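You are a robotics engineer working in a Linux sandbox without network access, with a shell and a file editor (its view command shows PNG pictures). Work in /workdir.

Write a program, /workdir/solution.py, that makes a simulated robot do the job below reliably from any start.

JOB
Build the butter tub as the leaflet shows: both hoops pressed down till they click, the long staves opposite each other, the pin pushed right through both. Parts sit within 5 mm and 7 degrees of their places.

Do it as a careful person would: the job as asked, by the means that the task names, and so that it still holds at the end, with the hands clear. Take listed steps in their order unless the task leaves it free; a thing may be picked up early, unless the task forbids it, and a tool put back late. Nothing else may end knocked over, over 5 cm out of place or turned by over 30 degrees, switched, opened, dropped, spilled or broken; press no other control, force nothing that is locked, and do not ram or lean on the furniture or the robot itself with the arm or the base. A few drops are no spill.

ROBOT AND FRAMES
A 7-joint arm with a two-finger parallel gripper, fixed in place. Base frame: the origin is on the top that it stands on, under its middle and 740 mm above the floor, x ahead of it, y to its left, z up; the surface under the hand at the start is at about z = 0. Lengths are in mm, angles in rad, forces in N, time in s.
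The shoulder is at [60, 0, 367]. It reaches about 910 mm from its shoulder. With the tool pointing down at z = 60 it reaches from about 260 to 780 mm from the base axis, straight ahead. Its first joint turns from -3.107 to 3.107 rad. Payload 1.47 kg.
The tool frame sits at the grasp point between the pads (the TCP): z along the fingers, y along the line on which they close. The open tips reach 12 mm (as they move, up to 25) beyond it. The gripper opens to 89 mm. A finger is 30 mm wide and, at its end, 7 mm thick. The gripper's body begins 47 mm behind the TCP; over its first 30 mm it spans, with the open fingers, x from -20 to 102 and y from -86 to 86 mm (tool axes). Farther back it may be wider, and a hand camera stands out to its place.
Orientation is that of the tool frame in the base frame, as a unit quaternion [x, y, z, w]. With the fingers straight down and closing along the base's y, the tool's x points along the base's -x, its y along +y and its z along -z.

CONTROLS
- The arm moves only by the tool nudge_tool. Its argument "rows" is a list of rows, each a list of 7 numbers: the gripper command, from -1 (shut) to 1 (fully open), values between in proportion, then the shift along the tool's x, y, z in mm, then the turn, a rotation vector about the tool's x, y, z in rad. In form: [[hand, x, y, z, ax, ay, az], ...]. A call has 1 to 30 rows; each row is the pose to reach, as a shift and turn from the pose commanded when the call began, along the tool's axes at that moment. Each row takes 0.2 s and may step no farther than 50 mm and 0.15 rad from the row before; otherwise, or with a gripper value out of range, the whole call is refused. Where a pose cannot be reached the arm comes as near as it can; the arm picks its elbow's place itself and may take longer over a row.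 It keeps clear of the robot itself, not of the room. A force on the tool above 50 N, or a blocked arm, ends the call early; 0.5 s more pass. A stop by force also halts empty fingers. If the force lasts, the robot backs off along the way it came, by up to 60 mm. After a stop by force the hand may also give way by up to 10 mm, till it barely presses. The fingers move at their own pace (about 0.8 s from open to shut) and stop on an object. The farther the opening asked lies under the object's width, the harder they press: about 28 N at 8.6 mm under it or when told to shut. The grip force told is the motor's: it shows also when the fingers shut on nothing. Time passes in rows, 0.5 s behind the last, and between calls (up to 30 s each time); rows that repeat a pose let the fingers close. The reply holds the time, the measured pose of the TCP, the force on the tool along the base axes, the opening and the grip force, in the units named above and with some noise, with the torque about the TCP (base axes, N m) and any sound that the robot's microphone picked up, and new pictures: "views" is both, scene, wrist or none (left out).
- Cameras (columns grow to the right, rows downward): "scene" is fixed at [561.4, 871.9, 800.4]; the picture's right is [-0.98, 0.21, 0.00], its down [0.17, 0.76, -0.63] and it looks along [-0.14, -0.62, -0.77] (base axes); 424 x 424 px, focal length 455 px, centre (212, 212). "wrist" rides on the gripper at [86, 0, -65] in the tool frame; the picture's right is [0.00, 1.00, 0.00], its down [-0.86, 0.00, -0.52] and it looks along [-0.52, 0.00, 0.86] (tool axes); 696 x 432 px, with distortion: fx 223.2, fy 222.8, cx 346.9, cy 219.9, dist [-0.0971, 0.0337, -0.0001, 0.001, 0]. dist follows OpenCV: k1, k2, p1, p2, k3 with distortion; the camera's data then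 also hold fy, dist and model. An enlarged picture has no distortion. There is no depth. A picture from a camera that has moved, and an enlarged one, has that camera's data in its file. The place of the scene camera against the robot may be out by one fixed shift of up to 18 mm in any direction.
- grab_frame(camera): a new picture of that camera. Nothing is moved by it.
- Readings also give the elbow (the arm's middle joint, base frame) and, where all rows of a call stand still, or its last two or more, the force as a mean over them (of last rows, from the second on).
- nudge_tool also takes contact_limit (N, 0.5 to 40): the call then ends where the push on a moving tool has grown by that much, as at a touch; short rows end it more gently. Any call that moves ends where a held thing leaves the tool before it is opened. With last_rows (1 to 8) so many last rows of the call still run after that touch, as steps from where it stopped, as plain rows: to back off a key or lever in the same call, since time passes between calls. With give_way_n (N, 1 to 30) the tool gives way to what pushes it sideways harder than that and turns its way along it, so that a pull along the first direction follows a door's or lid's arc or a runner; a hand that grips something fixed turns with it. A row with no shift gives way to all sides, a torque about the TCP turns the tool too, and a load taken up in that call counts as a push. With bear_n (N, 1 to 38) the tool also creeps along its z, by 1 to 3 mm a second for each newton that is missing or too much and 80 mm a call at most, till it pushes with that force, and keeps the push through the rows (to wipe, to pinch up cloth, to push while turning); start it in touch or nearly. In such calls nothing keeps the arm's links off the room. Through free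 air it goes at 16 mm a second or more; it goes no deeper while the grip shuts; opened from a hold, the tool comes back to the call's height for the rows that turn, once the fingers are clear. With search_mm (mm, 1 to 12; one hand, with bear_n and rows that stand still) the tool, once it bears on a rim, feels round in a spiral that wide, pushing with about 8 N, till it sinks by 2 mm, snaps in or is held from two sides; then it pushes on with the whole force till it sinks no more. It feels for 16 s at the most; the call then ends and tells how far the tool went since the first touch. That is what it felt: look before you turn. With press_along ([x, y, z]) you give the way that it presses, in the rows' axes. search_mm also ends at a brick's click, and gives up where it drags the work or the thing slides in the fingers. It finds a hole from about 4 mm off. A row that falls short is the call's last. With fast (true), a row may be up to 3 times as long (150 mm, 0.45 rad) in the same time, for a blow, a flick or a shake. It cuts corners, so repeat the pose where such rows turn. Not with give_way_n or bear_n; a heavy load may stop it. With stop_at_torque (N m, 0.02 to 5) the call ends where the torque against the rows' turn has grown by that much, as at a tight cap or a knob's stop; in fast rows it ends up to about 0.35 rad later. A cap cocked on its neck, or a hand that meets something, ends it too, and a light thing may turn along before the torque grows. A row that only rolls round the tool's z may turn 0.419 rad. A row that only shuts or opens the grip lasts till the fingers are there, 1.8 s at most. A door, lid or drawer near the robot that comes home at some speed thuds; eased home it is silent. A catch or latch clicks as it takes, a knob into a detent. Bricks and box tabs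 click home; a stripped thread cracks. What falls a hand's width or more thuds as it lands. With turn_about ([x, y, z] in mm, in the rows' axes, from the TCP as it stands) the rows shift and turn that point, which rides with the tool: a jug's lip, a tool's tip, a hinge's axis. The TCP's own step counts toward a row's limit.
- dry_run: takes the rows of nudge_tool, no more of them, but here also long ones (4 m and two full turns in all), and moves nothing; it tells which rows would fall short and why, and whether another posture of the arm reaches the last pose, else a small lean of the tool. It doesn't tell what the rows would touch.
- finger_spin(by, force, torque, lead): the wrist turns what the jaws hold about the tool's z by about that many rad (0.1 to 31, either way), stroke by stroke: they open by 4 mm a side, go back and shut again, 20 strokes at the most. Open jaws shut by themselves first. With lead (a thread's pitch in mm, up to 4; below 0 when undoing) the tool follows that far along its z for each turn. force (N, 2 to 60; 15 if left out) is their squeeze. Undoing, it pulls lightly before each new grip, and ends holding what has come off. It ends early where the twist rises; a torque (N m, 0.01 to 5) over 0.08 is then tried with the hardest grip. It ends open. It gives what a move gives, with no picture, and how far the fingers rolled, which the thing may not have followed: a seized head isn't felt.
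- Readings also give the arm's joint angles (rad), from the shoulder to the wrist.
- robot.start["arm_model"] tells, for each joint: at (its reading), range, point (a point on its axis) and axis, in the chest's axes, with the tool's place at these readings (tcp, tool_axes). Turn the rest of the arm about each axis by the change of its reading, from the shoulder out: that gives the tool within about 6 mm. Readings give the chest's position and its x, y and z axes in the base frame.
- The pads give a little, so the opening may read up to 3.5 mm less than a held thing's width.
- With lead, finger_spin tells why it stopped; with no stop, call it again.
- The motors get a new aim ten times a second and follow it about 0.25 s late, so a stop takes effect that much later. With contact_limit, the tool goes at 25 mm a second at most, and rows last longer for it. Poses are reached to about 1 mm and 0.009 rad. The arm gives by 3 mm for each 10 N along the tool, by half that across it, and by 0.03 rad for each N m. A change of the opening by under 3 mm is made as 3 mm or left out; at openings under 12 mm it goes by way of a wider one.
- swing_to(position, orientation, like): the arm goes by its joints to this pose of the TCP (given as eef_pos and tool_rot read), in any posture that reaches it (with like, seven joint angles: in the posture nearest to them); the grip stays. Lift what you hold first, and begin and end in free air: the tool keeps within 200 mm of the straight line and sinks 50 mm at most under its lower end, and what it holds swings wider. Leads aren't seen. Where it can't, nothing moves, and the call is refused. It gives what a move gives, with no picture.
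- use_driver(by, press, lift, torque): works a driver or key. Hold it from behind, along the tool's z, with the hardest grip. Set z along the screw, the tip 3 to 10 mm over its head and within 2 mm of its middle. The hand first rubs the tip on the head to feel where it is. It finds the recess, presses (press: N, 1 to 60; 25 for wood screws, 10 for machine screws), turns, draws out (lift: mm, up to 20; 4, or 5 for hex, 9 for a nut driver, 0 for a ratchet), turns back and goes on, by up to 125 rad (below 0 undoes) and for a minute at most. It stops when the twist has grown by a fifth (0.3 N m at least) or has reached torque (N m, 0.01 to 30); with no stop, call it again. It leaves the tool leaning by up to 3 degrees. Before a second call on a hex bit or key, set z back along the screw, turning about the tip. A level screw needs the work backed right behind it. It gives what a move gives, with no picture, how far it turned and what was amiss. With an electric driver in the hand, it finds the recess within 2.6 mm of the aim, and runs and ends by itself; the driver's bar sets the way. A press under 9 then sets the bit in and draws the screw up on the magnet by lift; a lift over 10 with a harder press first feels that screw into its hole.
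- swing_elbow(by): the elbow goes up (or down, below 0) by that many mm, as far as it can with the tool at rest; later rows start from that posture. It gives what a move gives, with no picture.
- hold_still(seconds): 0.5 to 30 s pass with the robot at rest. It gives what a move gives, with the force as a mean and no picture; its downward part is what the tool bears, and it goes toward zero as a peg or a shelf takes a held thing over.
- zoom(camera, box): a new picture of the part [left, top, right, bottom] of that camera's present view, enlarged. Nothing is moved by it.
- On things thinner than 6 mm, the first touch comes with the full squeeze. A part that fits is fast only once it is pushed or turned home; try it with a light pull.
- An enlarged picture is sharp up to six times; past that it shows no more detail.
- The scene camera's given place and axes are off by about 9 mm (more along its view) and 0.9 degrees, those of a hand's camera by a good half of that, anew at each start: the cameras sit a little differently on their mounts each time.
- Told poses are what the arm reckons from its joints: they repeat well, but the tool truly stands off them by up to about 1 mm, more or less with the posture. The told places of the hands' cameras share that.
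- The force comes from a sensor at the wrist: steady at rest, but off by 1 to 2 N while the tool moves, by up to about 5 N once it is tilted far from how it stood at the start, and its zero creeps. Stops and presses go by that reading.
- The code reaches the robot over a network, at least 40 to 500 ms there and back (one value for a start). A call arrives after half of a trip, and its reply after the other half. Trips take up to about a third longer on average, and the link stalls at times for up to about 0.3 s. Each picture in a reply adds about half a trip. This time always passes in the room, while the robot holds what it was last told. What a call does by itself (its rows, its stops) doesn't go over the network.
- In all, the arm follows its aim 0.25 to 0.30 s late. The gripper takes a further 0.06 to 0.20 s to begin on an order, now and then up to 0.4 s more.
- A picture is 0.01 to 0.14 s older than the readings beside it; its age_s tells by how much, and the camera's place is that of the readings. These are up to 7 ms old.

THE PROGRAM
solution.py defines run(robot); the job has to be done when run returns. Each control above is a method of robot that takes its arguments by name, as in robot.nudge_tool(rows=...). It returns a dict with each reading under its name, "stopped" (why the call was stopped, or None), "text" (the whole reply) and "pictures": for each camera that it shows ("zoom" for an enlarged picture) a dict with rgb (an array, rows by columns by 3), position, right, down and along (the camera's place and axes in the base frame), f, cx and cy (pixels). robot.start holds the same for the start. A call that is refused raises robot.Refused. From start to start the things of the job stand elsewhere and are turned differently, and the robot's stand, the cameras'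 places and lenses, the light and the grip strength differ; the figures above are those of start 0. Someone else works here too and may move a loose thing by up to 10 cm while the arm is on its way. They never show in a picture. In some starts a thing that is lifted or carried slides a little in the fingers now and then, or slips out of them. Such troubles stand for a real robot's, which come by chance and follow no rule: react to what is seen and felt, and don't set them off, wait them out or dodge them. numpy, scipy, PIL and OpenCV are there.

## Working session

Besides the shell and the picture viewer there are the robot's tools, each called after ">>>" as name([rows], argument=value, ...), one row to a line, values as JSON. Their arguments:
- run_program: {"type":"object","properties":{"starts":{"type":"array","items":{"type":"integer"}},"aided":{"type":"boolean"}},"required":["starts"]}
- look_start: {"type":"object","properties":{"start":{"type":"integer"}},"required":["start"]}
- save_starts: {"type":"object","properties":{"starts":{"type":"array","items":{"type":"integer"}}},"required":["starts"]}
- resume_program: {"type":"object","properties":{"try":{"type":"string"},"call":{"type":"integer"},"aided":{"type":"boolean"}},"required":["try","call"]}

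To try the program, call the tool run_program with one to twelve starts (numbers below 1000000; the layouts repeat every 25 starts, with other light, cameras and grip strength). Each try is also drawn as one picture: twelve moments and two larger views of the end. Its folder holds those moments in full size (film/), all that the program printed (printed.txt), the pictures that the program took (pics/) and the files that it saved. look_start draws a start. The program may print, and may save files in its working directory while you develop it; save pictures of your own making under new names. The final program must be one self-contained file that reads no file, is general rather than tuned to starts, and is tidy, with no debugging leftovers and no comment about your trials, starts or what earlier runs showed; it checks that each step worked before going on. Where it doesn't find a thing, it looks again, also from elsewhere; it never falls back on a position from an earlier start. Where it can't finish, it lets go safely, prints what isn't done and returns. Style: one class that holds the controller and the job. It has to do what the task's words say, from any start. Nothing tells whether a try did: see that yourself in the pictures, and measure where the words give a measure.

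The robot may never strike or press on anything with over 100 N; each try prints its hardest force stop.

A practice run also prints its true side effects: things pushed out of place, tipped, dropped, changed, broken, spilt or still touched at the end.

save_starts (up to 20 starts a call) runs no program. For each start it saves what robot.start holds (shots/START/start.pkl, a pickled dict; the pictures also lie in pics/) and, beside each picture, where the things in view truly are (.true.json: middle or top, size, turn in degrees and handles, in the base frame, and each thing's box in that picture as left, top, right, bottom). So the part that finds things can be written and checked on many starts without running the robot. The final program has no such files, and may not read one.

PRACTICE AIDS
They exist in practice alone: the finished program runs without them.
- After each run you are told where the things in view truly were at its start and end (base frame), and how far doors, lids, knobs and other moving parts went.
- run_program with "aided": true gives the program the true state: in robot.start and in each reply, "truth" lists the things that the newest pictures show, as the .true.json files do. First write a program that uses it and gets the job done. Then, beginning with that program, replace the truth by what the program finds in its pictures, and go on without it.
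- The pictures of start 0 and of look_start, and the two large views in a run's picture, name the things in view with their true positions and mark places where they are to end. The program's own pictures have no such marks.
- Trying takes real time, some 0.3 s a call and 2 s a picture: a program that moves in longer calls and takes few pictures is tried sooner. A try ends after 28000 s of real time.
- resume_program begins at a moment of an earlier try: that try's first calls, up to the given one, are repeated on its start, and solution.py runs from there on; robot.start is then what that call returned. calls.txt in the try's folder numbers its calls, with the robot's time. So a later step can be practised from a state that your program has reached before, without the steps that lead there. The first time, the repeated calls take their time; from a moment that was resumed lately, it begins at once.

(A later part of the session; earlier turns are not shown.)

```bash
cd /workdir; cat dev/src/c_vision.py
```

```text
# ---------------------------------------------------------------- pictures

BINS = 12


class View:
    """An enlarged picture from the hand's camera, with the edges of the wood and copper in it."""

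    def __init__(self, picture, tool, mount):
        self.hand = np.eye(4)
        self.hand[:3] = np.c_[picture["right"], picture["down"], picture["along"], place(tool)]
        self.pose = self.hand @ mount
        self.obstacles = []
        self.f, self.centre = picture["f"], np.array([picture["cx"], picture["cy"]]) - 0.5
        image = cv2.GaussianBlur(picture["rgb"].astype(np.float32), (0, 0), 1.1)
        self.size = np.array(image.shape[1::-1])
        self.warmth = (image[..., 0] - image[..., 2]) / (image[..., 0] + image[..., 2] + 30)
        light = cv2.GaussianBlur(image.mean(2), (0, 0), 4)[..., None] + 25
        du, dv = (cv2.Sobel(image, cv2.CV_32F, k, 1 - k) / (8 * light) for k in (1, 0))
        doubled = ((du + 1j * dv) ** 2).mean(2)
        slope = 1e4 * np.sqrt(doubled)
        faint = max(70, 2.5 * np.median(abs(slope)))
        found = cv2.Canny(np.int16(slope.real), np.int16(slope.imag), faint, 1.8 * faint, L2gradient=True) > 0
        found &= cv2.dilate(self.warmth, np.ones((5, 5))) > 0.09
        angles = np.arctan2(*(cv2.GaussianBlur(part, (0, 0), 1) for part in (doubled.imag, doubled.real))) / 2
        self.pixels, self.angles = np.argwhere(found)[:, ::-1].astype(float), angles[found]
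        self.telling = cv2.erode(self.warmth, np.ones((7, 7)))[found] < 0.02
        self.index()

    def index(self):
        self.tree, self.distance = cKDTree(self.key(self.pixels, self.angles)), []
        for k in range(BINS):
            blank = np.ones(self.size[::-1], np.uint8)
            u, v = self.pixels[np.cos(2 * (self.angles - np.pi * k / BINS)) > 0.85].astype(int).T
            blank[v, u] = 0
            self.distance.append(cv2.distanceTransform(blank, cv2.DIST_L2, 3))
        self.distance = np.array(self.distance)

    def unexplained(self):
        """The view without those edges that the known things account for."""
        known = np.vstack([carried(at, self.in_sight(part, at)) for part, at in self.obstacles[2:]])
        known = np.vstack([known + np.c_[step * known[:, 3:6], np.zeros((len(known), 4))] for step in range(-2, 4)])
        pixels, angles, _ = self.project(known, np.eye(4))
        left = cKDTree(self.key(pixels, angles)).query(self.key(self.pixels, self.angles))[0] > 2.8
        view = copy(self)
        view.pixels, view.angles, view.telling = self.pixels[left], self.angles[left], np.ones(left.sum(), bool)
        view.index()
        return view

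    @staticmethod
    def key(pixels, angles):
        return np.c_[pixels, 5 * np.cos(2 * angles), 5 * np.sin(2 * angles)]

    def relate(self, edges, poses):
        """The edge samples in the camera's frame, and the normals of the planes in which it sees them."""
        seen = inv(self.pose) @ poses
        spin = seen[..., :3, :3].swapaxes(-1, -2)
        points = edges[:, :3] @ spin + seen[..., None, :3, 3]
        normals = np.cross(points, edges[:, 3:6] @ spin)
        if edges[:, 6].any():
            points += edges[:, 6:] * normals / norm(normals, axis=-1, keepdims=True)
        return points, normals

    def project(self, edges, poses):
        """Pixel, angle of the normal and mm per pixel of each edge sample, for one pose or a stack of them."""
        points, normals = self.relate(edges, poses)
        scale = np.maximum(points[..., 2], 1) / self.f
        return points[..., :2] / scale[..., None] + self.centre, np.arctan2(normals[..., 1], normals[..., 0]), scale

    def shows(self, pixels):
        return ((pixels > 2) & (pixels < self.size - 3)).all(-1)

    def on_plane(self, pixels, z):
        rays = np.c_[(pixels - self.centre) / self.f, np.ones(len(pixels))] @ self.pose[:3, :3].T
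        return place(self.pose) + rays * ((z - self.pose[2, 3]) / np.minimum(rays[:, 2], -0.01))[:, None]

    def in_sight(self, thing, pose):
        """The thing's edge samples that nothing hides, itself included."""
        points, normals = self.relate(thing.edges, pose)
        far = norm(points, axis=1)
        clear = self.shows(self.project(thing.edges, pose)[0]) & (norm(normals, axis=1) > 0.12 * far)
        steps = np.r_[1, 1.8, 2.5:200:2.5]
        path = apply(self.pose, points[clear, None] * np.maximum(1 - steps / far[clear, None], 0.1)[..., None])
        others = [(other, at) for other, at in self.obstacles if other is not thing and other not in thing.members]
        clear[clear] = ~np.any([other.contains(apply(inv(at), path)).any(1) for other, at in [(thing, pose), *others]], 0)
        return thing.edges[clear]

    def agreement(self, edges, poses, tolerance):
        """For each sample, from 0 to 1: how near it lies to an edge of the picture that runs its way."""
        pixels, angles, scale = self.project(edges, poses)
        u, v = np.moveaxis(np.clip(pixels + 0.5, 0, self.size - 1).astype(int), -1, 0)
        distance = self.distance[np.rint(angles * BINS / np.pi).astype(int) % BINS, v, u]
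        return self.shows(pixels) * np.exp(-0.5 * (np.minimum(distance, 200) / np.hypot(tolerance / scale, 1)) ** 2)

    def gaps(self, edges, poses, reach):
        """In pixels, for each pose: how far the samples lie off the picture's edges that are near them in the first."""
        pixels, angles, _ = self.project(edges, poses)
        distance, nearest = self.tree.query(self.key(pixels[0], angles[0]), distance_upper_bound=reach)
        near = np.isfinite(distance)
        return ((pixels[:, near] - self.pixels[nearest[near]]) * np.c_[np.cos(angles[0]), np.sin(angles[0])][near]).sum(-1)

    def woodenness(self, points, poses):
        """For each point, from 0 to 1: how much the picture shows wood or copper there rather than the table."""
        seen = inv(self.pose) @ poses
        points = points @ seen[..., :3, :3].swapaxes(-1, -2) + seen[..., None, :3, 3]
        pixels = points[..., :2] * self.f / np.maximum(points[..., 2:], 1) + self.centre
        u, v = np.moveaxis(np.clip(pixels + 0.5, 0, self.size - 1).astype(int), -1, 0)
        return np.where(self.shows(pixels), np.clip(self.warmth[v, u] / 0.12, 0, 1), 0.5)

    def guesses(self, edges, rests, near, reach):
        """Poses like the resting ones that each lay some edge sample on an outline of the picture near the place."""
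        offs = norm((self.on_plane(self.pixels, 10) - near)[:, :2], axis=1)
        picks = np.flatnonzero(self.telling & (offs < reach + 70))
        picks = np.repeat(picks, min(60, 90000 // (len(picks) + 1)))
        rests, samples = (items[DICE.integers(len(items), size=len(picks))] for items in (rests, edges))
        points, ways = (np.einsum("nij,nj->ni", rests[:, :3, :3], samples[:, k:k + 3]) for k in (0, 3))
        points += rests[:, :3, 3]
        runs = np.c_[-np.sin(self.angles[picks]), np.cos(self.angles[picks])]
        here, ahead = (self.on_plane(self.pixels[picks] + k * runs, points[:, 2]) for k in (0, 1))
        normals = np.cross(here - place(self.pose), ahead - here)
        between = (normals[:, :2] @ (1, 1j)) * (ways[:, :2] @ (1, -1j))
        off_normal = np.arccos(np.clip(-normals[:, 2] * ways[:, 2] / (abs(between) + 1e-9), -1, 1))
        steps = np.zeros((len(picks), 6))
        steps[:, 5] = np.angle(between) + off_normal * DICE.choice((1, -1), len(picks))
        steps[:, :3] = here - Rotation.from_rotvec(steps[:, 3:]).apply(points)
        poses = stepped(steps) @ rests
        return poses[norm(poses[:, :2, 3] - near[:2], axis=1) < reach]


def stepped(steps):
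    """Poses for shifts and rotation vectors that come in rows of six."""
    poses = np.zeros((*steps.shape[:-1], 4, 4))
    poses[..., :3, :3] = Rotation.from_rotvec(steps[..., 3:].reshape(-1, 3)).as_matrix().reshape(*steps.shape[:-1], 3, 3)
    poses[..., :3, 3], poses[..., 3, 3] = steps[..., :3], 1
    return poses


def climb(sights, poses, spread, pivot, tolerance):
    """Lets each pose wander, by ever smaller steps, to where it agrees best; gives them with the best first."""
    for share in 0.62 ** np.arange(6):
        steps = DICE.normal(size=(len(poses), 40, 6)) * spread * share
        steps[:, 0] = 0
        trials = poses[:, None] @ pivot @ stepped(steps) @ inv(pivot)
        scores = sum(view.agreement(edges, trials, tolerance * share).sum(-1) for view, edges in sights)
        poses = trials[np.arange(len(poses)), scores.argmax(1)]
    return poses[np.argsort(-scores.max(1))]


def refine(views, thing, pose, spread, pivot=np.eye(4)):
    """Draws the thing's edges onto those of the pictures. The spread tells how far it may shift along and turn
    about the axes of the pivot. Gives the pose and the share of its visible edges that the pictures bear out."""
    sights = [(view, view.in_sight(thing, pose)) for view in views]
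    start, amounts, probes = pose @ pivot, np.zeros(6), 1e-3 * np.eye(7, 6, -1)
    for reach in (5, 5, 4, 4, 3, 3, 3, 3):
        poses = start @ stepped((amounts + probes) * spread) @ inv(pivot)
        gaps = np.hstack([view.gaps(edges, poses, reach) for view, edges in sights])
        slopes = (gaps[1:] - gaps[0]) / 1e-3
        weighted = 0.4 * slopes / (1 + (3 * gaps[0] / reach) ** 2)
        amounts -= np.linalg.solve(weighted @ slopes.T + np.eye(6), weighted @ gaps[0] + amounts)
    pose = start @ stepped(amounts * spread) @ inv(pivot)
    shares = np.concatenate([view.agreement(edges, pose, 0.5) for view, edges in sights])
    return pose, shares.sum() / (len(shares) + 0.05 * len(thing.edges))


def refine_distinct(views, thing, poses, spread, pivot, count):
    """Refines the first few poses that differ from one another."""
    distinct = []
    for pose in poses:
        if all(norm(apply(pose - other, thing.edges[::25, :3]), axis=1).max() > 2 for other in distinct):
            distinct.append(pose)
    return [refine(views, thing, pose, spread, pivot) for pose in distinct[:count]]


def best(fits):
    return max(fits, key=lambda fit: fit[1], default=(None, 0))


def locate(views, thing, pose, spread, pivot=np.eye(4)):
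    """Finds a thing near where it is thought to be; gives what refine gives."""
    spread = np.array(spread, float)
    sights = [(view, DICE.permutation(view.in_sight(thing, pose))[:150]) for view in views]
    seeds = pose @ pivot @ stepped(DICE.normal(size=(24, 6)) * spread * 0.7) @ inv(pivot)
    poses = climb(sights, seeds, spread / 2, pivot, spread[:3].max() / 3)
    return best(refine_distinct(views, thing, [pose, *poses], spread, pivot, 4))


def slide_fit(views, thing, pose, spread):
    """Locates a thing that keeps its height and its tilt."""
    return locate(views, thing, pose, (spread, spread, 0, 0, 0, 0.03 * thing.turns), inv(pose) @ level(pose))


def search(view, thing, near, reach):
    """Finds a thing by shape and colour within reach of a place, standing as in one of its resting poses."""
    spread, fits = np.array([4, 4, 0, 0, 0, 0.05 * thing.turns]), []
    for rest in thing.rests:
        edges, inside, around = thing.looks(rest)

        def colour(poses, count):
            wood, more_wood = (view.woodenness(points[:count], poses).mean(-1) for points in (inside, around))
            return wood * (1 - more_wood)
        poses = view.guesses(edges, rest[None], near, reach)
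        for count, keep in ((10, 6000), (60, 100)):
            merit = colour(poses, count) * view.agreement(edges[:count], poses, 3).sum(1)
            poses = poses[np.argsort(-merit)[:keep]]
        if len(poses):
            pivot = inv(rest) @ level(rest)
            poses = climb([(view, edges[:90])], poses, spread, pivot, 3)
            poses = poses[np.argsort(-colour(poses, 99) * view.agreement(edges, poses, 1).sum(1))]
            fits += [(pose, share * colour(pose, 300)) for pose, share in refine_distinct([view], thing, poses, spread, pivot, 5)]
    return best(fits)


def tumbled(thing, attitude, count=500):
    """Poses about an attitude, as a thing may lie after a fall: level or tilted, on the table or on other things."""
    steps = np.zeros((count, 6))
    steps[:, 3:5] = DICE.normal(size=(count, 2)) * DICE.choice((0, 0.05, 0.2, 0.45), (count, 1))
    poses = stepped(steps) @ attitude
    support = DICE.choice(np.r_[[0] * 12, [8, 22] * 4, 15, 30, 30, 40, 55, 70, 85, 100, 115], count)
    poses[:, 2, 3] = support - (poses[:, 2, :3] @ thing.edges[:, :3].T).min(1)
    return poses


def hunt(views, thing, near, reach):
    """Finds a thing that has fallen, from views of several sides; gives what refine gives."""
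    views, fits = [view.unexplained() for view in views], []
    pivot = shift(*(thing.low + thing.high) / 2)
    spread = np.array([4, 4, 4, 0.08, 0.08, 0.08 * thing.turns])
    for attitude in thing.attitudes:
        edges, inside, _ = thing.looks(attitude, 1)
        rests = tumbled(thing, attitude)
        poses = np.vstack([view.guesses(edges[abs(edges[:, 3:6] @ attitude[2, :3]) < 0.3], rests, near, reach) for view in views])

        def plausible(poses):
            points = inside[:100] @ poses[..., :3, :3].swapaxes(-1, -2) + poses[..., None, :3, 3]
            buried = np.any([points[..., 2] < -1, *(part.contains(apply(inv(at), points)) for part, at in views[0].obstacles[1:])], 0)
            wood = np.min([view.woodenness(inside[:100], poses) for view in views], axis=0)
            return np.exp(-3 * buried.mean(-1)) * (0.5 + 0.5 * wood.mean(-1))
        for count, keep in ((8, 10000), (60, 600)):
            poses = poses[np.argsort(-sum(view.agreement(edges[:count], poses, 3).sum(1) for view in views))[:keep]]
        if len(poses):
            merit = plausible(poses) * sum(view.agreement(edges[:150], poses, 2.5).sum(1) for view in views)
            poses = climb([(view, edges[:80]) for view in views], poses[np.argsort(-merit)[:50]], spread, pivot, 3)
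            merit = plausible(poses) * sum(view.agreement(edges, poses, 1).sum(1) for view in views)
            refined = refine_distinct(views, thing, poses[np.argsort(-merit)], spread, pivot, 4)
            fits.append(best((pose, share * plausible(pose)) for pose, share in refined))
    return best(fits)


def right_end_up(views, stave, pose):
    """A stave's two ends look much alike: of the pose and its reverse, the one that fits better."""
    middle = shift(z=stave.height / 2)
    poses = pose, pose @ middle @ turn(x=np.pi) @ inv(middle)
    return best(locate(views, stave, pose, (2, 2, 2, 0.04, 0.04, 0.04), middle) for pose in poses)[0]


def calibrate(views, thing):
    """From views of one thing on the table: how the camera sits off its told place, and the thing's pose."""
    marks, sightings = thing.edges[::10], []
    for view in views:
        pose, _ = locate([view], thing, thing.pose, (10, 10, 6, 0.01, 0.01, 0.03))
        pose, share = refine([view], thing, pose, (8, 8, 8, 0.05, 0.05, 0.05))
        if share > 0.5:
            sightings.append((view, view.project(marks, pose)[0]))
    if len(sightings) < 4:
        raise Setback("the frame was not seen well enough to check the camera")

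    def unpacked(values):
        return stepped(values[:6]), thing.pose @ shift(*values[6:8]) @ turn(z=values[8])

    def misfit(values):
        correction, pose = unpacked(values)
        return np.ravel([view.project(marks, view.pose @ inv(view.pose @ correction) @ pose)[0] - pixels
                         for view, pixels in sightings])
    return unpacked(least_squares(misfit, np.zeros(9), x_scale="jac", loss="soft_l1").x)
```

```bash
cd /workdir; cat dev/src/d_motion.py
```

```text
class TubBuilder:
    def __init__(self, robot):
        self.robot = robot
        self.hand = 1.0
        self.sounds = []
        self.holding = None
        self.held = None
        self.tub = None
        self.read(robot.start)
        self.back = bearing(self.tool)
        self.frame, self.bottom, self.stand = make_frame(), make_bottom(), make_stand()
        self.wide = make_hoop("wide hoop", 68.5, 72.2, 28, wall=69.6, seat=13.4)
        self.narrow = make_hoop("narrow hoop", 65.0, 68.4, 19, wall=66.2, seat=95.0)
        self.staves = [make_stave(138 if k in (0, 3) else 100) for k in range(8)]
        self.lid, self.pin, self.rest = make_lid(), make_pin(), make_rest()
        self.parts = [self.frame, self.bottom, self.stand, self.wide, self.narrow, self.lid, self.pin, *self.staves, self.rest]
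        self.plate = make_plate()
        self.placed, self.clicked, self.overviews = [], [], []
        self.start_camera(robot.start["pictures"]["wrist"])

    # ------------------------------------------------------------ moving

    def read(self, reply):
        self.reply = reply
        self.tool = shift(*reply["eef_pos"])
        self.tool[:3, :3] = Rotation.from_quat(reply["tool_rot"]).as_matrix()
        self.joints = np.array(reply["joint angles"])
        self.opening = reply["opening"]
        self.sounds += [line for line in reply["text"].splitlines() if line.startswith("heard")]
        if self.holding:
            self.holding.pose = self.tool @ self.held

    def send(self, poses, **options):
        """Goes through the poses; tells whether nothing stopped the arm."""
        for first in range(0, len(poses), 24):
            steps = [inv(self.tool) @ pose for pose in poses[first:first + 24]]
            rows = [[self.hand, *map(float, place(step)), *map(float, rotation_vector(step))] for step in steps]
            self.read(self.robot.nudge_tool(rows=rows, **options))
            if self.holding and (self.opening < 2.5 or "left the tool" in self.reply["text"]):
                lost, self.holding = self.holding, None
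                lost.lose()
                raise Setback(f"the {lost.name} slipped out")
            if self.reply["stopped"]:
                return False
        return True

    def line(self, goal, step=36.0, **options):
        change = inv(self.tool) @ goal
        travel, spin = place(change), rotation_vector(change)
        count = int(max(1, np.ceil(norm(travel) / step), np.ceil(norm(spin) / 0.12)))
        shares = np.arange(1, count + 1) / count
        return self.send([self.tool @ shift(*travel * s) @ turn(*spin * s) for s in shares], **options)

    def move(self, goal, step=36.0):
        for step in (step, 8):
            self.line(within_reach(goal), step)
            if norm(place(self.tool) - place(goal)) < 6:
                return
            if self.reply["stopped"] and "out of reach" not in self.reply["text"]:
                break
        raise Setback("the arm did not get where it should")

    def settle(self, goal, point=(0, 0, 0)):
        """Moves until the given point of the tool's frame is closely in place."""
        point = np.array(point, float)
        for _ in range(4):
            self.move(goal)
            if norm(apply(self.tool, point) - apply(goal, point)) < 0.6:
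                break

    def touch(self, goal, force=4.0, step=5.0):
        """Goes gently toward the goal; tells whether it met something."""
        return not self.line(goal, step, contact_limit=force)

    def grip(self, width):
        self.hand = float(np.clip(width / 44.4 - 1, -1, 1))
        self.read(self.robot.nudge_tool(rows=[[self.hand, 0, 0, 0, 0, 0, 0]] * 2))

    def across(self, goal, height=0.0):
        """Goes round the robot's base to the goal, short of the leaflet, rolling the way that the last joint allows."""
        start = self.tool
        a0, a1 = (wrap(bearing(pose) - self.back) for pose in (start, goal))
        roll = self.joints[6] + a1 - a0
        spin = roll - wrap(roll - heading(goal) + heading(start))
        tilt = rotation_vector(inv(start) @ turn(z=-spin) @ goal)
        t = np.linspace(0, 1, 400)
        a, r = a0 + t * (a1 - a0), 1 / ((1 - t) / radius(start) + t / radius(goal))
        r = np.minimum(r, max(290, r[0] * np.cos(a0), r[-1] * np.cos(a1)) / np.maximum(np.cos(a), 0.01))
        least = least_radius(bearing(start) - heading(start) + t * (a1 - a0 - spin))
        least = least if self.wrist() else np.maximum(least, 285)
        r = np.maximum(r, least - max(0, least[0] - r[0], least[-1] - r[-1]))
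        path = np.c_[SHOULDER[0] + r * np.cos(self.back + a), r * np.sin(self.back + a), (1 - t) * start[2, 3] + t * goal[2, 3]]
        path[:, 2] = np.maximum(path[:, 2], [min(height, self.ceiling(shift(*point))) for point in path])
        rows = np.maximum(norm(np.diff(path, axis=0), axis=1) / 38, max(abs(spin) + norm(tilt), 0.01) / 0.12 / len(t))
        run = np.r_[0, np.cumsum(rows)]
        stops = np.searchsorted(run, np.linspace(0, run[-1], int(np.ceil(run[-1])) + 1)[1:] - 1e-9)
        poses = [moved_to(turn(z=t[k] * spin) @ start @ turn(*tilt * t[k]), path[k]) for k in stops]
        if not self.send([within_reach(pose) for pose in poses]) and "out of reach" not in self.reply["text"]:
            raise Setback("the arm met something on its way")
        if norm(place(self.tool) - place(goal)) > 6:
            self.move(goal, 8)

    def ceiling(self, pose):
        """How high the tool may go there: the arm has its limits, and branches hang over the table's left end."""
        own = np.interp(radius(pose), *(([500, 545], [340, 240]) if self.wrist() else ([215, 280], [150, 340])))
        return own if self.tub is None else min(own, np.interp((inv(self.tub) @ pose)[0, 3], [-480, -410], [170, 340]))

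    def travel(self, goal, height=260.0):
        """Rises to the height, crosses over and comes down at the goal."""
        if gap(self.tool, goal) < 40:
            height = max(goal[2, 3], self.tool[2, 3])
        if min(height, self.ceiling(self.tool)) > self.tool[2, 3] + 3:
            self.move(at_height(self.tool, min(height, self.ceiling(self.tool))))
        self.across(at_height(goal, max(min(height, self.ceiling(goal)), goal[2, 3])), height)
        if self.tool[2, 3] > goal[2, 3] + 2:
            self.move(goal)

    def withdraw(self, by):
        """Backs off along the fingers, and brings a tool that leans far upright."""
        self.line(within_reach(self.tool @ shift(z=-by)))
        if lean(self.tool) > 0.4:
            self.move(raised(straightened(self.tool), 90))

    def wrist(self):
        """0 with the wrist as usual; 1 or -1 with it flipped, which suits work near the base, and the
        elbow out to the right or to the left."""
        return int(np.sign(self.joints[4])) if abs(self.joints[4]) > QUARTER else 0

    def strain(self, pose, wrist):
        """How near a pose comes to the arm's limits, to the robot's own body and, with the elbow, to the branches."""
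        r, z, off = radius(pose @ shift(z=-247)), pose[2, 3], bearing(pose) - heading(pose)
        if wrist:
            first_joint = bearing(pose) - wrist * np.interp(r, [200, 480], [2.1, 1.1])
            elbow = apply(inv(self.tub), SHOULDER + 270 * way(first_joint))
            reach = max(0, np.interp(z, [30, 100], [215, 140]) - r, 3 * (r - 520)) + 100 * max(0, abs(first_joint) - 2.7)
            reach += 4 + 0.5 * abs(first_joint) + (wrist > 0) * 3 * max(0, 220 - r) + 5 * max(0, -450 - elbow[0])
            reach += 400 * (lean(pose) > 0.9)
        else:
            elbow_near_pole = -1.5 < bearing(pose) < 0
            reach = max(0, 2 * ((290 if z < 100 or elbow_near_pole else 250) - r), r - 705)
        roll = max(0, abs(wrap(off + (np.pi + 0.75) * wrist)) - (2.2 if wrist else 2.4))
        hand = apply(pose, np.array([[100.0, 0, -46], [-50, 0, -60], [0, 45, -30], [0, -45, -30]]))
        return (reach + 40 * roll + 600 * max(0, roll - 0.5) + 2 * max(0, least_radius(off) - r)
                + 3 * max(0, 30 - plate_gap(hand).min()))

    def known(self):
        return [part for part in self.parts if part.pose is not None]

    def crowding(self, poses, opening):
        """For each tool pose, how much of the hand would be in the table or in a thing."""
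        poses = np.array(poses)
        points = hand_points(opening) @ poses[:, :3, :3].swapaxes(1, 2) + poses[:, None, :3, 3]
        inside = [part.contains(apply(inv(part.pose), points)) for part in (self.plate, *self.known())]
        return 6.0 * np.any([points[..., 2] < 0, *inside], axis=0).sum(1)

    def by_leaflet(self, pose):
        """How far the hand reaches into the room behind the tub where the leaflet may stand."""
        x, y, z = apply(inv(self.tub) @ pose, np.array([[105.0, 0, -46], [0, 80, -46], [0, -80, -46], [0, 0, 20]])).T
        return max(0, np.min([y - 130 - 0.36 * z, 240 - x, x + 400, 3 * (290 - z)], axis=0).max())

    def easiest(self, options):
        """Of (cost, tool poses, plan) options, the one that is easiest on the arm: (effort, wrist, plan)."""
        now = self.wrist()
        return min(((cost + sum(self.strain(pose, wrist) for pose in poses) + 12 * abs(wrist - now), wrist, plan)
                    for cost, poses, plan in options for wrist in (0, 1, -1)), key=lambda choice: choice[0])

    def choose(self, options):
        """Gives the easiest plan and, the hand being empty, sets the wrist for it."""
        effort, wrist, plan = self.easiest(options)
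        self.note('choose', effort, wrist)
        if wrist * self.wrist() < 0:
            self.set_wrist(0)
        if wrist != self.wrist() or not wrist and abs(self.joints[4]) > 0.8:
            self.set_wrist(wrist)
        return plan

    def set_wrist(self, wrist):
        """Swings the arm into the posture, high over the table's back with the tool leant outward."""
        angle = self.back if self.tub is None else self.back - max(0, -200 - apply(inv(self.tub), SHOULDER)[0]) / 350
        angle = float(wrap(angle))
        upright = polar(angle, 500, 420, -QUARTER)
        pose = upright @ turn(x=0.7)
        self.travel(pose, 270)
        like = [angle, -0.33, 0, 2.45, 0, 0.3, 1.57]
        if wrist:
            like = [angle - 1.5 * wrist, 0.22, 1.75 * wrist, 1.88, 2.6 * wrist, -0.63, 0.5 * wrist - 1.57]
        orientation = Rotation.from_matrix(pose[:3, :3]).as_quat().tolist()
        self.read(self.robot.swing_to(position=place(pose).tolist(), orientation=orientation, like=like))
        self.move(polar(angle, 380, 340, -QUARTER))

    def load(self):
        self.read(self.robot.hold_still(seconds=0.5))
        return np.r_[self.reply["wrist_force"], self.reply["moment"]]

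    def press(self, roll_axis=np.zeros(3)):
        """Presses down ever harder, giving way sideways and about the axis; tells whether it clicked."""
        self.sounds.clear()
        idle, load, start = self.load(), np.zeros(6), self.tool
        slant = UP + 0.3 * way(bearing(self.tool))
        sunk = 0.0
        while not any("snap" in sound for sound in self.sounds) and load[2] < 37 and sunk < 26:
            sink = 1.5 if load[2] < 3 else 1.8
            sunk += sink
            drift = 0.3 * load[:3] * (1, 1, 0) - sink * (slant if load[2] > 1.5 else UP)
            roll = 0.03 * roll_axis * (load[3:] @ roll_axis - 0.006 * load[2])
            if not self.line(moved_to(turn(*roll) @ self.tool, place(self.tool) + drift)):
                break
            load = self.load() - idle
            self.note('press', self.tool[2, 3], load.round(2))
        self.line(shift(*(slant * max(load[2], 0) / 2.6 + 3 * UP)) @ self.tool, step=5)
        self.move(raised(start, 45))
        return any("snap" in sound for sound in self.sounds)
```

```bash
cd /workdir; cat dev/src/e_eyes.py
```

```text
    # ------------------------------------------------------------ seeing

    def start_camera(self, picture):
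        self.lens = picture
        told = np.eye(4)
        told[:3] = np.c_[picture["right"], picture["down"], picture["along"], picture["position"]]
        self.camera = inv(self.tool) @ told
        self.mount = inv(moved_to(told, place(self.tool))) @ told

    def look(self, thing=None, margin=15.0):
        """A picture from the hand: all that it sees, or the thing with a margin round it."""
        size = np.array(self.lens["rgb"].shape[1::-1])
        box = np.r_[0, 0, size]
        if thing:
            points = apply(inv(self.tool @ self.camera) @ thing.pose, thing.edges[:, :3])
            depth = np.maximum(points[:, 2:], 20)
            square = np.minimum(((points[:, :2] / depth) ** 2).sum(1, keepdims=True), 3)
            bent = points[:, :2] * (1 + self.lens["dist"][0] * square + self.lens["dist"][1] * square ** 2)
            low, high = ((bent + m) * self.lens["f"] / depth + (self.lens["cx"], self.lens["cy"]) for m in (-margin, margin))
            box = np.r_[np.clip(low.min(0), 0, size - 60), np.clip(high.max(0), 60, size)]
        reply = self.robot.zoom(camera="wrist", box=box.astype(float).tolist())
        view = View(reply["pictures"]["zoom"], self.tool, self.mount)
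        view.obstacles = [(make_fingers(self.opening), self.tool)]
        view.obstacles += [(part, part.pose) for part in (self.plate, *self.known())]
        self.note('look', view, reply, thing)
        return view

    def survey(self):
        """Finds the frame with the tub's bottom, checks the camera on it, and takes left and right from the stand."""
        self.frame.pose = self.bottom.pose = np.eye(4)
        base = assembly(self.frame, self.bottom)
        self.frame.pose = self.bottom.pose = None
        self.move(at_height(self.tool, 320))
        for swing in (0, -0.9, 0.9, -1.7, 1.7):
            self.across(polar(self.back + swing, 350, 320))
            self.overviews = [self.look()]
            base.pose, merit = search(self.overviews[0], base, place(self.tool), 450)
            self.note('frame merit', merit)
            if merit > 0.2:
                break
        else:
            raise DeadEnd("the tub's bottom is nowhere to be seen")
        self.back, r = bearing(base.pose), max(radius(base.pose), 300)
        self.set_wrist(0)
        views = []
        for swing, z, roll in ((-0.7, 320, 0), (-0.2, 250, -1.9), (0, 190, -0.8), (0, 190, 0.8), (0.2, 250, 1.9), (0.7, 320, 0)):
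            self.travel(polar(self.back + swing, r + 80 * abs(swing), z, roll), z)
            views.append(self.look(base, 20))
            if z > 300:
                self.overviews.append(self.look())
        correction, pose = calibrate(views, base)
        self.note('mount', place(correction), rotation_vector(correction) * 1000)
        self.mount, self.camera = self.mount @ correction, self.camera @ correction
        for view in views + self.overviews:
            view.pose = view.pose @ correction
        self.frame.pose = pose
        self.bottom.pose, _ = refine(views, self.bottom, pose, (1, 1, 0, 0, 0, 0))
        self.stand.pose = np.eye(4)
        for stave, slot in zip(self.staves, SLOTS):
            stave.pose = slot @ shift(1, 0, 8)
        stocked = self.stocked_stand()
        for swing in (0, 0.7, -0.7, 1.3, -1.3, None):
            guess, merit = best(search(view, stocked, place(view.pose), 450) for view in self.overviews[-3:])
            self.note('guess stand', merit)
            if merit > 0.22 or swing is None:
                break
            self.travel(polar(self.back + swing, 330, 320, -QUARTER), 320)
            self.overviews.append(self.look())
        if guess is None:
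            raise DeadEnd("the stave stand is nowhere to be seen")
        self.take_sides(guess)
        self.find_stand(guess)
        self.take_sides(self.stand.pose)
        for thing in (self.lid, self.pin, self.rest, self.narrow, self.wide):
            self.find(thing)

    def take_sides(self, stand):
        """Turns the tub's frame so that the stand is on its left."""
        self.tub = min((self.bottom.pose @ turn(z=k * QUARTER) for k in range(4)), key=lambda tub: (inv(tub) @ stand)[0, 3])
        self.back = heading(self.tub) + QUARTER

    def stocked_stand(self):
        """The stand, taken as one thing with the staves that are in its slots."""
        return assembly(self.stand, *(stave for stave in self.staves if stave.pose is not None
                                      and norm((inv(self.stand.pose) @ stave.pose)[:3, 3] / (150, 75, 15), np.inf) < 1))

    def find_stand(self, guess):
        stocked = self.stocked_stand()
        stocked.pose, stocked.last_seen = None, guess
        self.find(stocked)
        stocked.put(stocked.pose)

    def look_over(self, spot, height):
        """Takes the empty hand to where it sees the spot well."""
        poses = [polar(bearing(spot), r, height, roll) for r in range(260, 660, 20) for roll in (-QUARTER, QUARTER)]
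        pose = self.choose([(0.15 * gap(pose, spot) + abs(wrap(heading(pose) - heading(self.tool))) + 3 * self.by_leaflet(pose),
                             [pose], pose) for pose in poses])
        self.travel(at_height(pose, min(height, self.ceiling(pose))))

    def find(self, thing):
        """Looks for a thing where it was last seen, then all over the table."""
        if thing.pose is not None:
            if self.still_there(thing):
                return
            thing.lose()
        last = thing.last_seen
        if last is None:
            last, merit = best(search(view, thing, place(view.pose), 450) for view in self.overviews)
            self.note('guess', thing.name, merit)
            last = last if merit > 0.15 else None
        spots = [self.tub @ shift(x, y) for x in (-520, -260, 0, 220, 440) for y in (-150, 90)]
        spots.sort(key=lambda spot: -min(gap(spot, view.pose) for view in self.overviews) if last is None else gap(spot, last))
        find_at = self.find_resting if thing.last_seen is None or thing.members else self.find_fallen
        for spot in spots if last is None else [last, *spots]:
            thing.pose = find_at(thing, spot)
            if thing.pose is not None:
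                return
        raise DeadEnd(f"the {thing.name} is nowhere to be seen")

    def still_there(self, thing):
        if gap(self.tool, thing.pose) > 90:
            self.look_over(thing.pose, 200 + thing.pose[2, 3] / 2)
        pose, share = slide_fit([self.look(thing)], thing, thing.pose, 3)
        self.note('still', thing, pose, share)
        if share > 0.55:
            thing.pose = pose
        return share > 0.55

    def look_around(self, thing, margin, height):
        """Three pictures of the thing. The hand rolls between them, which takes its camera to different sides."""
        options = []
        for r in range(240, 680, 20):
            for roll in np.arange(12) * np.pi / 6:
                poses = [polar(bearing(thing.pose), r, height, roll + more) for more in (-1, 0, 1)]
                poses.sort(key=lambda pose: abs(wrap(heading(pose) - heading(self.tool))))
                off = gap(poses[0], thing.pose)
                cost = max(0.1 * off, 0.6 * off - 30) + abs(wrap(heading(poses[0]) - heading(self.tool)))
                options.append((cost + 3 * max(map(self.by_leaflet, poses)), poses, poses))
        views = []
        for pose in self.choose(options):
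            self.travel(at_height(pose, min(height, self.ceiling(pose))))
            views.append(self.look(thing, margin))
        return views

    def find_resting(self, thing, spot):
        """The pose of a thing that stands as it was laid out, weighed against what it could be mistaken for."""
        height = 270 if thing.members else 200
        self.look_over(spot, height)
        self.overviews = [*self.overviews[-8:], self.look()]
        pose, merit = search(self.overviews[-1], thing, place(spot), 280)
        self.note('search', thing.name, merit)
        if merit < 0.17:
            return None
        twin = copy(thing)
        twin.pose = pose
        views = self.look_around(twin, 25, height)
        eye, rivals = place(views[0].pose), [pose @ turn(z=np.pi)] * bool(thing.members)
        for rest in thing.rests:
            point = eye + (place(pose) - eye) * (rest[2, 3] - eye[2]) / (pose[2, 3] - eye[2])
            rivals.append(moved_to(level(pose) @ rest, point))
        fits = [slide_fit(views, thing, rival, 4) for rival in rivals]
        pose, share = best(fits)
        self.note('confirm', thing.name, [round(float(f[1]), 2) for f in fits])
        if thing is self.wide or thing is self.narrow:
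            if slide_fit(views, self.narrow if thing is self.wide else self.wide, pose, 4)[1] > share:
                return None
        return pose if share > 0.5 else None

    def find_fallen(self, thing, spot):
        """The pose of a thing that may lie any way, and on other things."""
        pose, share = hunt(self.look_around(make_patch(at_height(spot, 20), 140), 10, 270), thing, place(spot), 250)
        self.note('hunt', thing.name, share)
        if share < 0.33:
            return None
        middle = pose @ shift(*(thing.low + thing.high) / 2)
        views = self.look_around(make_patch(middle, 0.6 * (thing.high - thing.low).max()), 5, 200 + middle[2, 3] / 2)
        pose, share = hunt(views, thing, place(middle), 100)
        self.note('closer', thing.name, share)
        if share < 0.45:
            return None
        if thing in self.staves:
            pose = right_end_up(views, thing, pose)
        if thing is self.pin:
            pose = level(pose) @ turn(y=-np.arcsin(pose[2, 0]))
        for rest in thing.rests:
            if norm(pose[2, :3] - rest[2, :3]) < 0.035 and abs(pose[2, 3] - rest[2, 3]) < 2.5:
                pose, _ = slide_fit(views, thing, at_height(level(pose), 0) @ shift(z=rest[2, 3]) @ moved_to(rest, np.zeros(3)), 1.5)
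        self.note('fallen', thing, pose, share)
        return pose

    def review(self, group):
        """Sees how the staves of a group stand after a mishap; tells whether the group is there at all."""
        views = self.look_around(group, 20, 250)
        if slide_fit(views, group, group.pose, 2)[1] < 0.3:
            return False
        for stave in group.members[1:]:
            pose, share = locate(views, stave, stave.pose, (2, 2, 1.5, 0.12, 0.12, 0.06))
            self.note('review', stave, pose, share)
            if share > 0.42:
                stave.pose = pose
            else:
                stave.lose()
        return True

    def track(self, thing):
        """Looks again at a thing that the hand is nearing."""
        view, spread, stocked = self.look(thing), 5, self.stocked_stand()
        if thing in stocked.members:
            pose, share = slide_fit([view], stocked, stocked.pose, 4)
            self.note('stand share', share)
            stocked.put(pose if share > 0.45 else stocked.pose)
            view.obstacles[2:], spread = [(part, part.pose) for part in self.known()], 1.5
        pose, share = slide_fit([view], thing, thing.pose, spread)
        self.note('track', thing, pose, share)
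        if share < 0.45:
            raise Setback(f"the {thing.name} is no longer where it was")
        thing.pose = pose

    def see_hold(self):
        """Sees how the held thing lies between the pads; tells whether it could be made out."""
        thing, pivot = self.holding, inv(self.held)
        view = self.look(thing, 25)
        steady = refine([view], thing, thing.pose, (0.5, 0.5, 0.5, 0.005, 0.008, 0.005), pivot)
        shifted = locate([view], thing, thing.pose, (thing.play, 0.5, 8, 0.01, 0.1, 0.01), pivot)
        if max(steady[1], shifted[1]) < 0.45:
            shifted = locate([view], thing, thing.pose, (8, 2, 8, 0.15, 0.3, 0.05), pivot)
        slid = shifted[1] > steady[1] + (0.12 if thing is self.pin else 0.06)
        pose, share = shifted if slid else steady
        self.note('hold', thing, pose, share, steady[1], shifted[1])
        if share > 0.4 and (slid or thing is not self.pin):
            thing.pose, self.held = pose, inv(self.tool) @ pose
        self.slid |= slid
        return share > 0.4

    def check_hold(self):
        if not self.see_hold():
            raise Setback(f"the {self.holding.name} does not lie in the hand as it should")

    def sight_tub(self):
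        """How far the tub is off its known place as the arm now stands: the arm's errors vary with its posture."""
        tub = assembly(self.bottom, self.frame, *self.placed, *self.seated().values())
        pose, share = refine([self.look(tub, 5)], tub, tub.pose, (1, 1, 0, 0, 0, 0))
        self.note('tub', (inv(self.tub) @ pose)[:2, 3], share)
        return pose @ inv(tub.pose) if share > 0.4 else np.eye(4)

    def inspect(self, thing, spread=(2, 2, 1, 0.01, 0.01, 0.02)):
        """Checks that a thing just let go is where it was put."""
        pose, share = locate([self.look(thing)], thing, thing.pose, spread)
        self.note('inspect', thing, pose, share)
        if share < 0.45 or norm(place(pose) - place(thing.pose)) > 6:
            raise Setback(f"the {thing.name} did not stay where it was put")
        thing.pose = pose

    def seated(self):
        """The staves that stand in their places in the tub, by the place's number."""
        staves = {}
        for k, (length, seat) in enumerate(SEATS):
            ends = np.array([0 * UP, length * UP])
            for stave in self.known():
                if stave in self.staves and stave.height == length and stave is not self.holding:
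                    if (abs(apply(inv(self.tub @ seat) @ stave.pose, ends) - ends) < (3, 4.5, 4)).all() and (self.tub @ seat)[:3, 0] @ stave.pose[:3, 0] > 0.9:
                        staves[k] = stave
        return staves

    def free_spot(self, thing):
        """Bare table within easy reach, its x square to the arm, with room beside it for a hand that leans."""
        others = np.vstack([np.vstack([part.outline(), place(part.pose)]) for part in (self.plate, *self.known()) if part is not thing])
        low, tall = cKDTree(others[:, :2]), cKDTree(others[others[:, 2] > 45, :2])
        length, width = (95, 20) if thing is self.pin else (60, 45) if thing in self.staves else (60, 60)
        ground = rectangle(length, width, 0, 15)[:, :3]
        lane = stroke((-100, 0, 0), (300, 0, 0), 30)[:, :3]

        def cost(spot):
            x, y = (inv(self.tub) @ spot)[:2, 3]
            crowding = 2 * max(0, 30 - low.query(apply(spot, ground)[:, :2])[0].min())
            crowding += max(0, 100 - tall.query(apply(spot, lane)[:, :2])[0].min()) + max(0, min(y - 50, 340 - x))
            return 3 * crowding + max(0, 350 - radius(spot), radius(spot) - 470) + 0.03 * np.hypot(x - 250, y)
        spots = [self.tub @ shift(x, y) for x in range(-460, 481, 20) for y in range(-260, 181, 20)]
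        spot = min((shift(*place(spot)) @ turn(z=bearing(spot) - QUARTER) for spot in spots), key=cost)
        self.note('spot', (inv(self.tub) @ spot)[:2, 3], cost(spot), radius(spot))
        return spot
```

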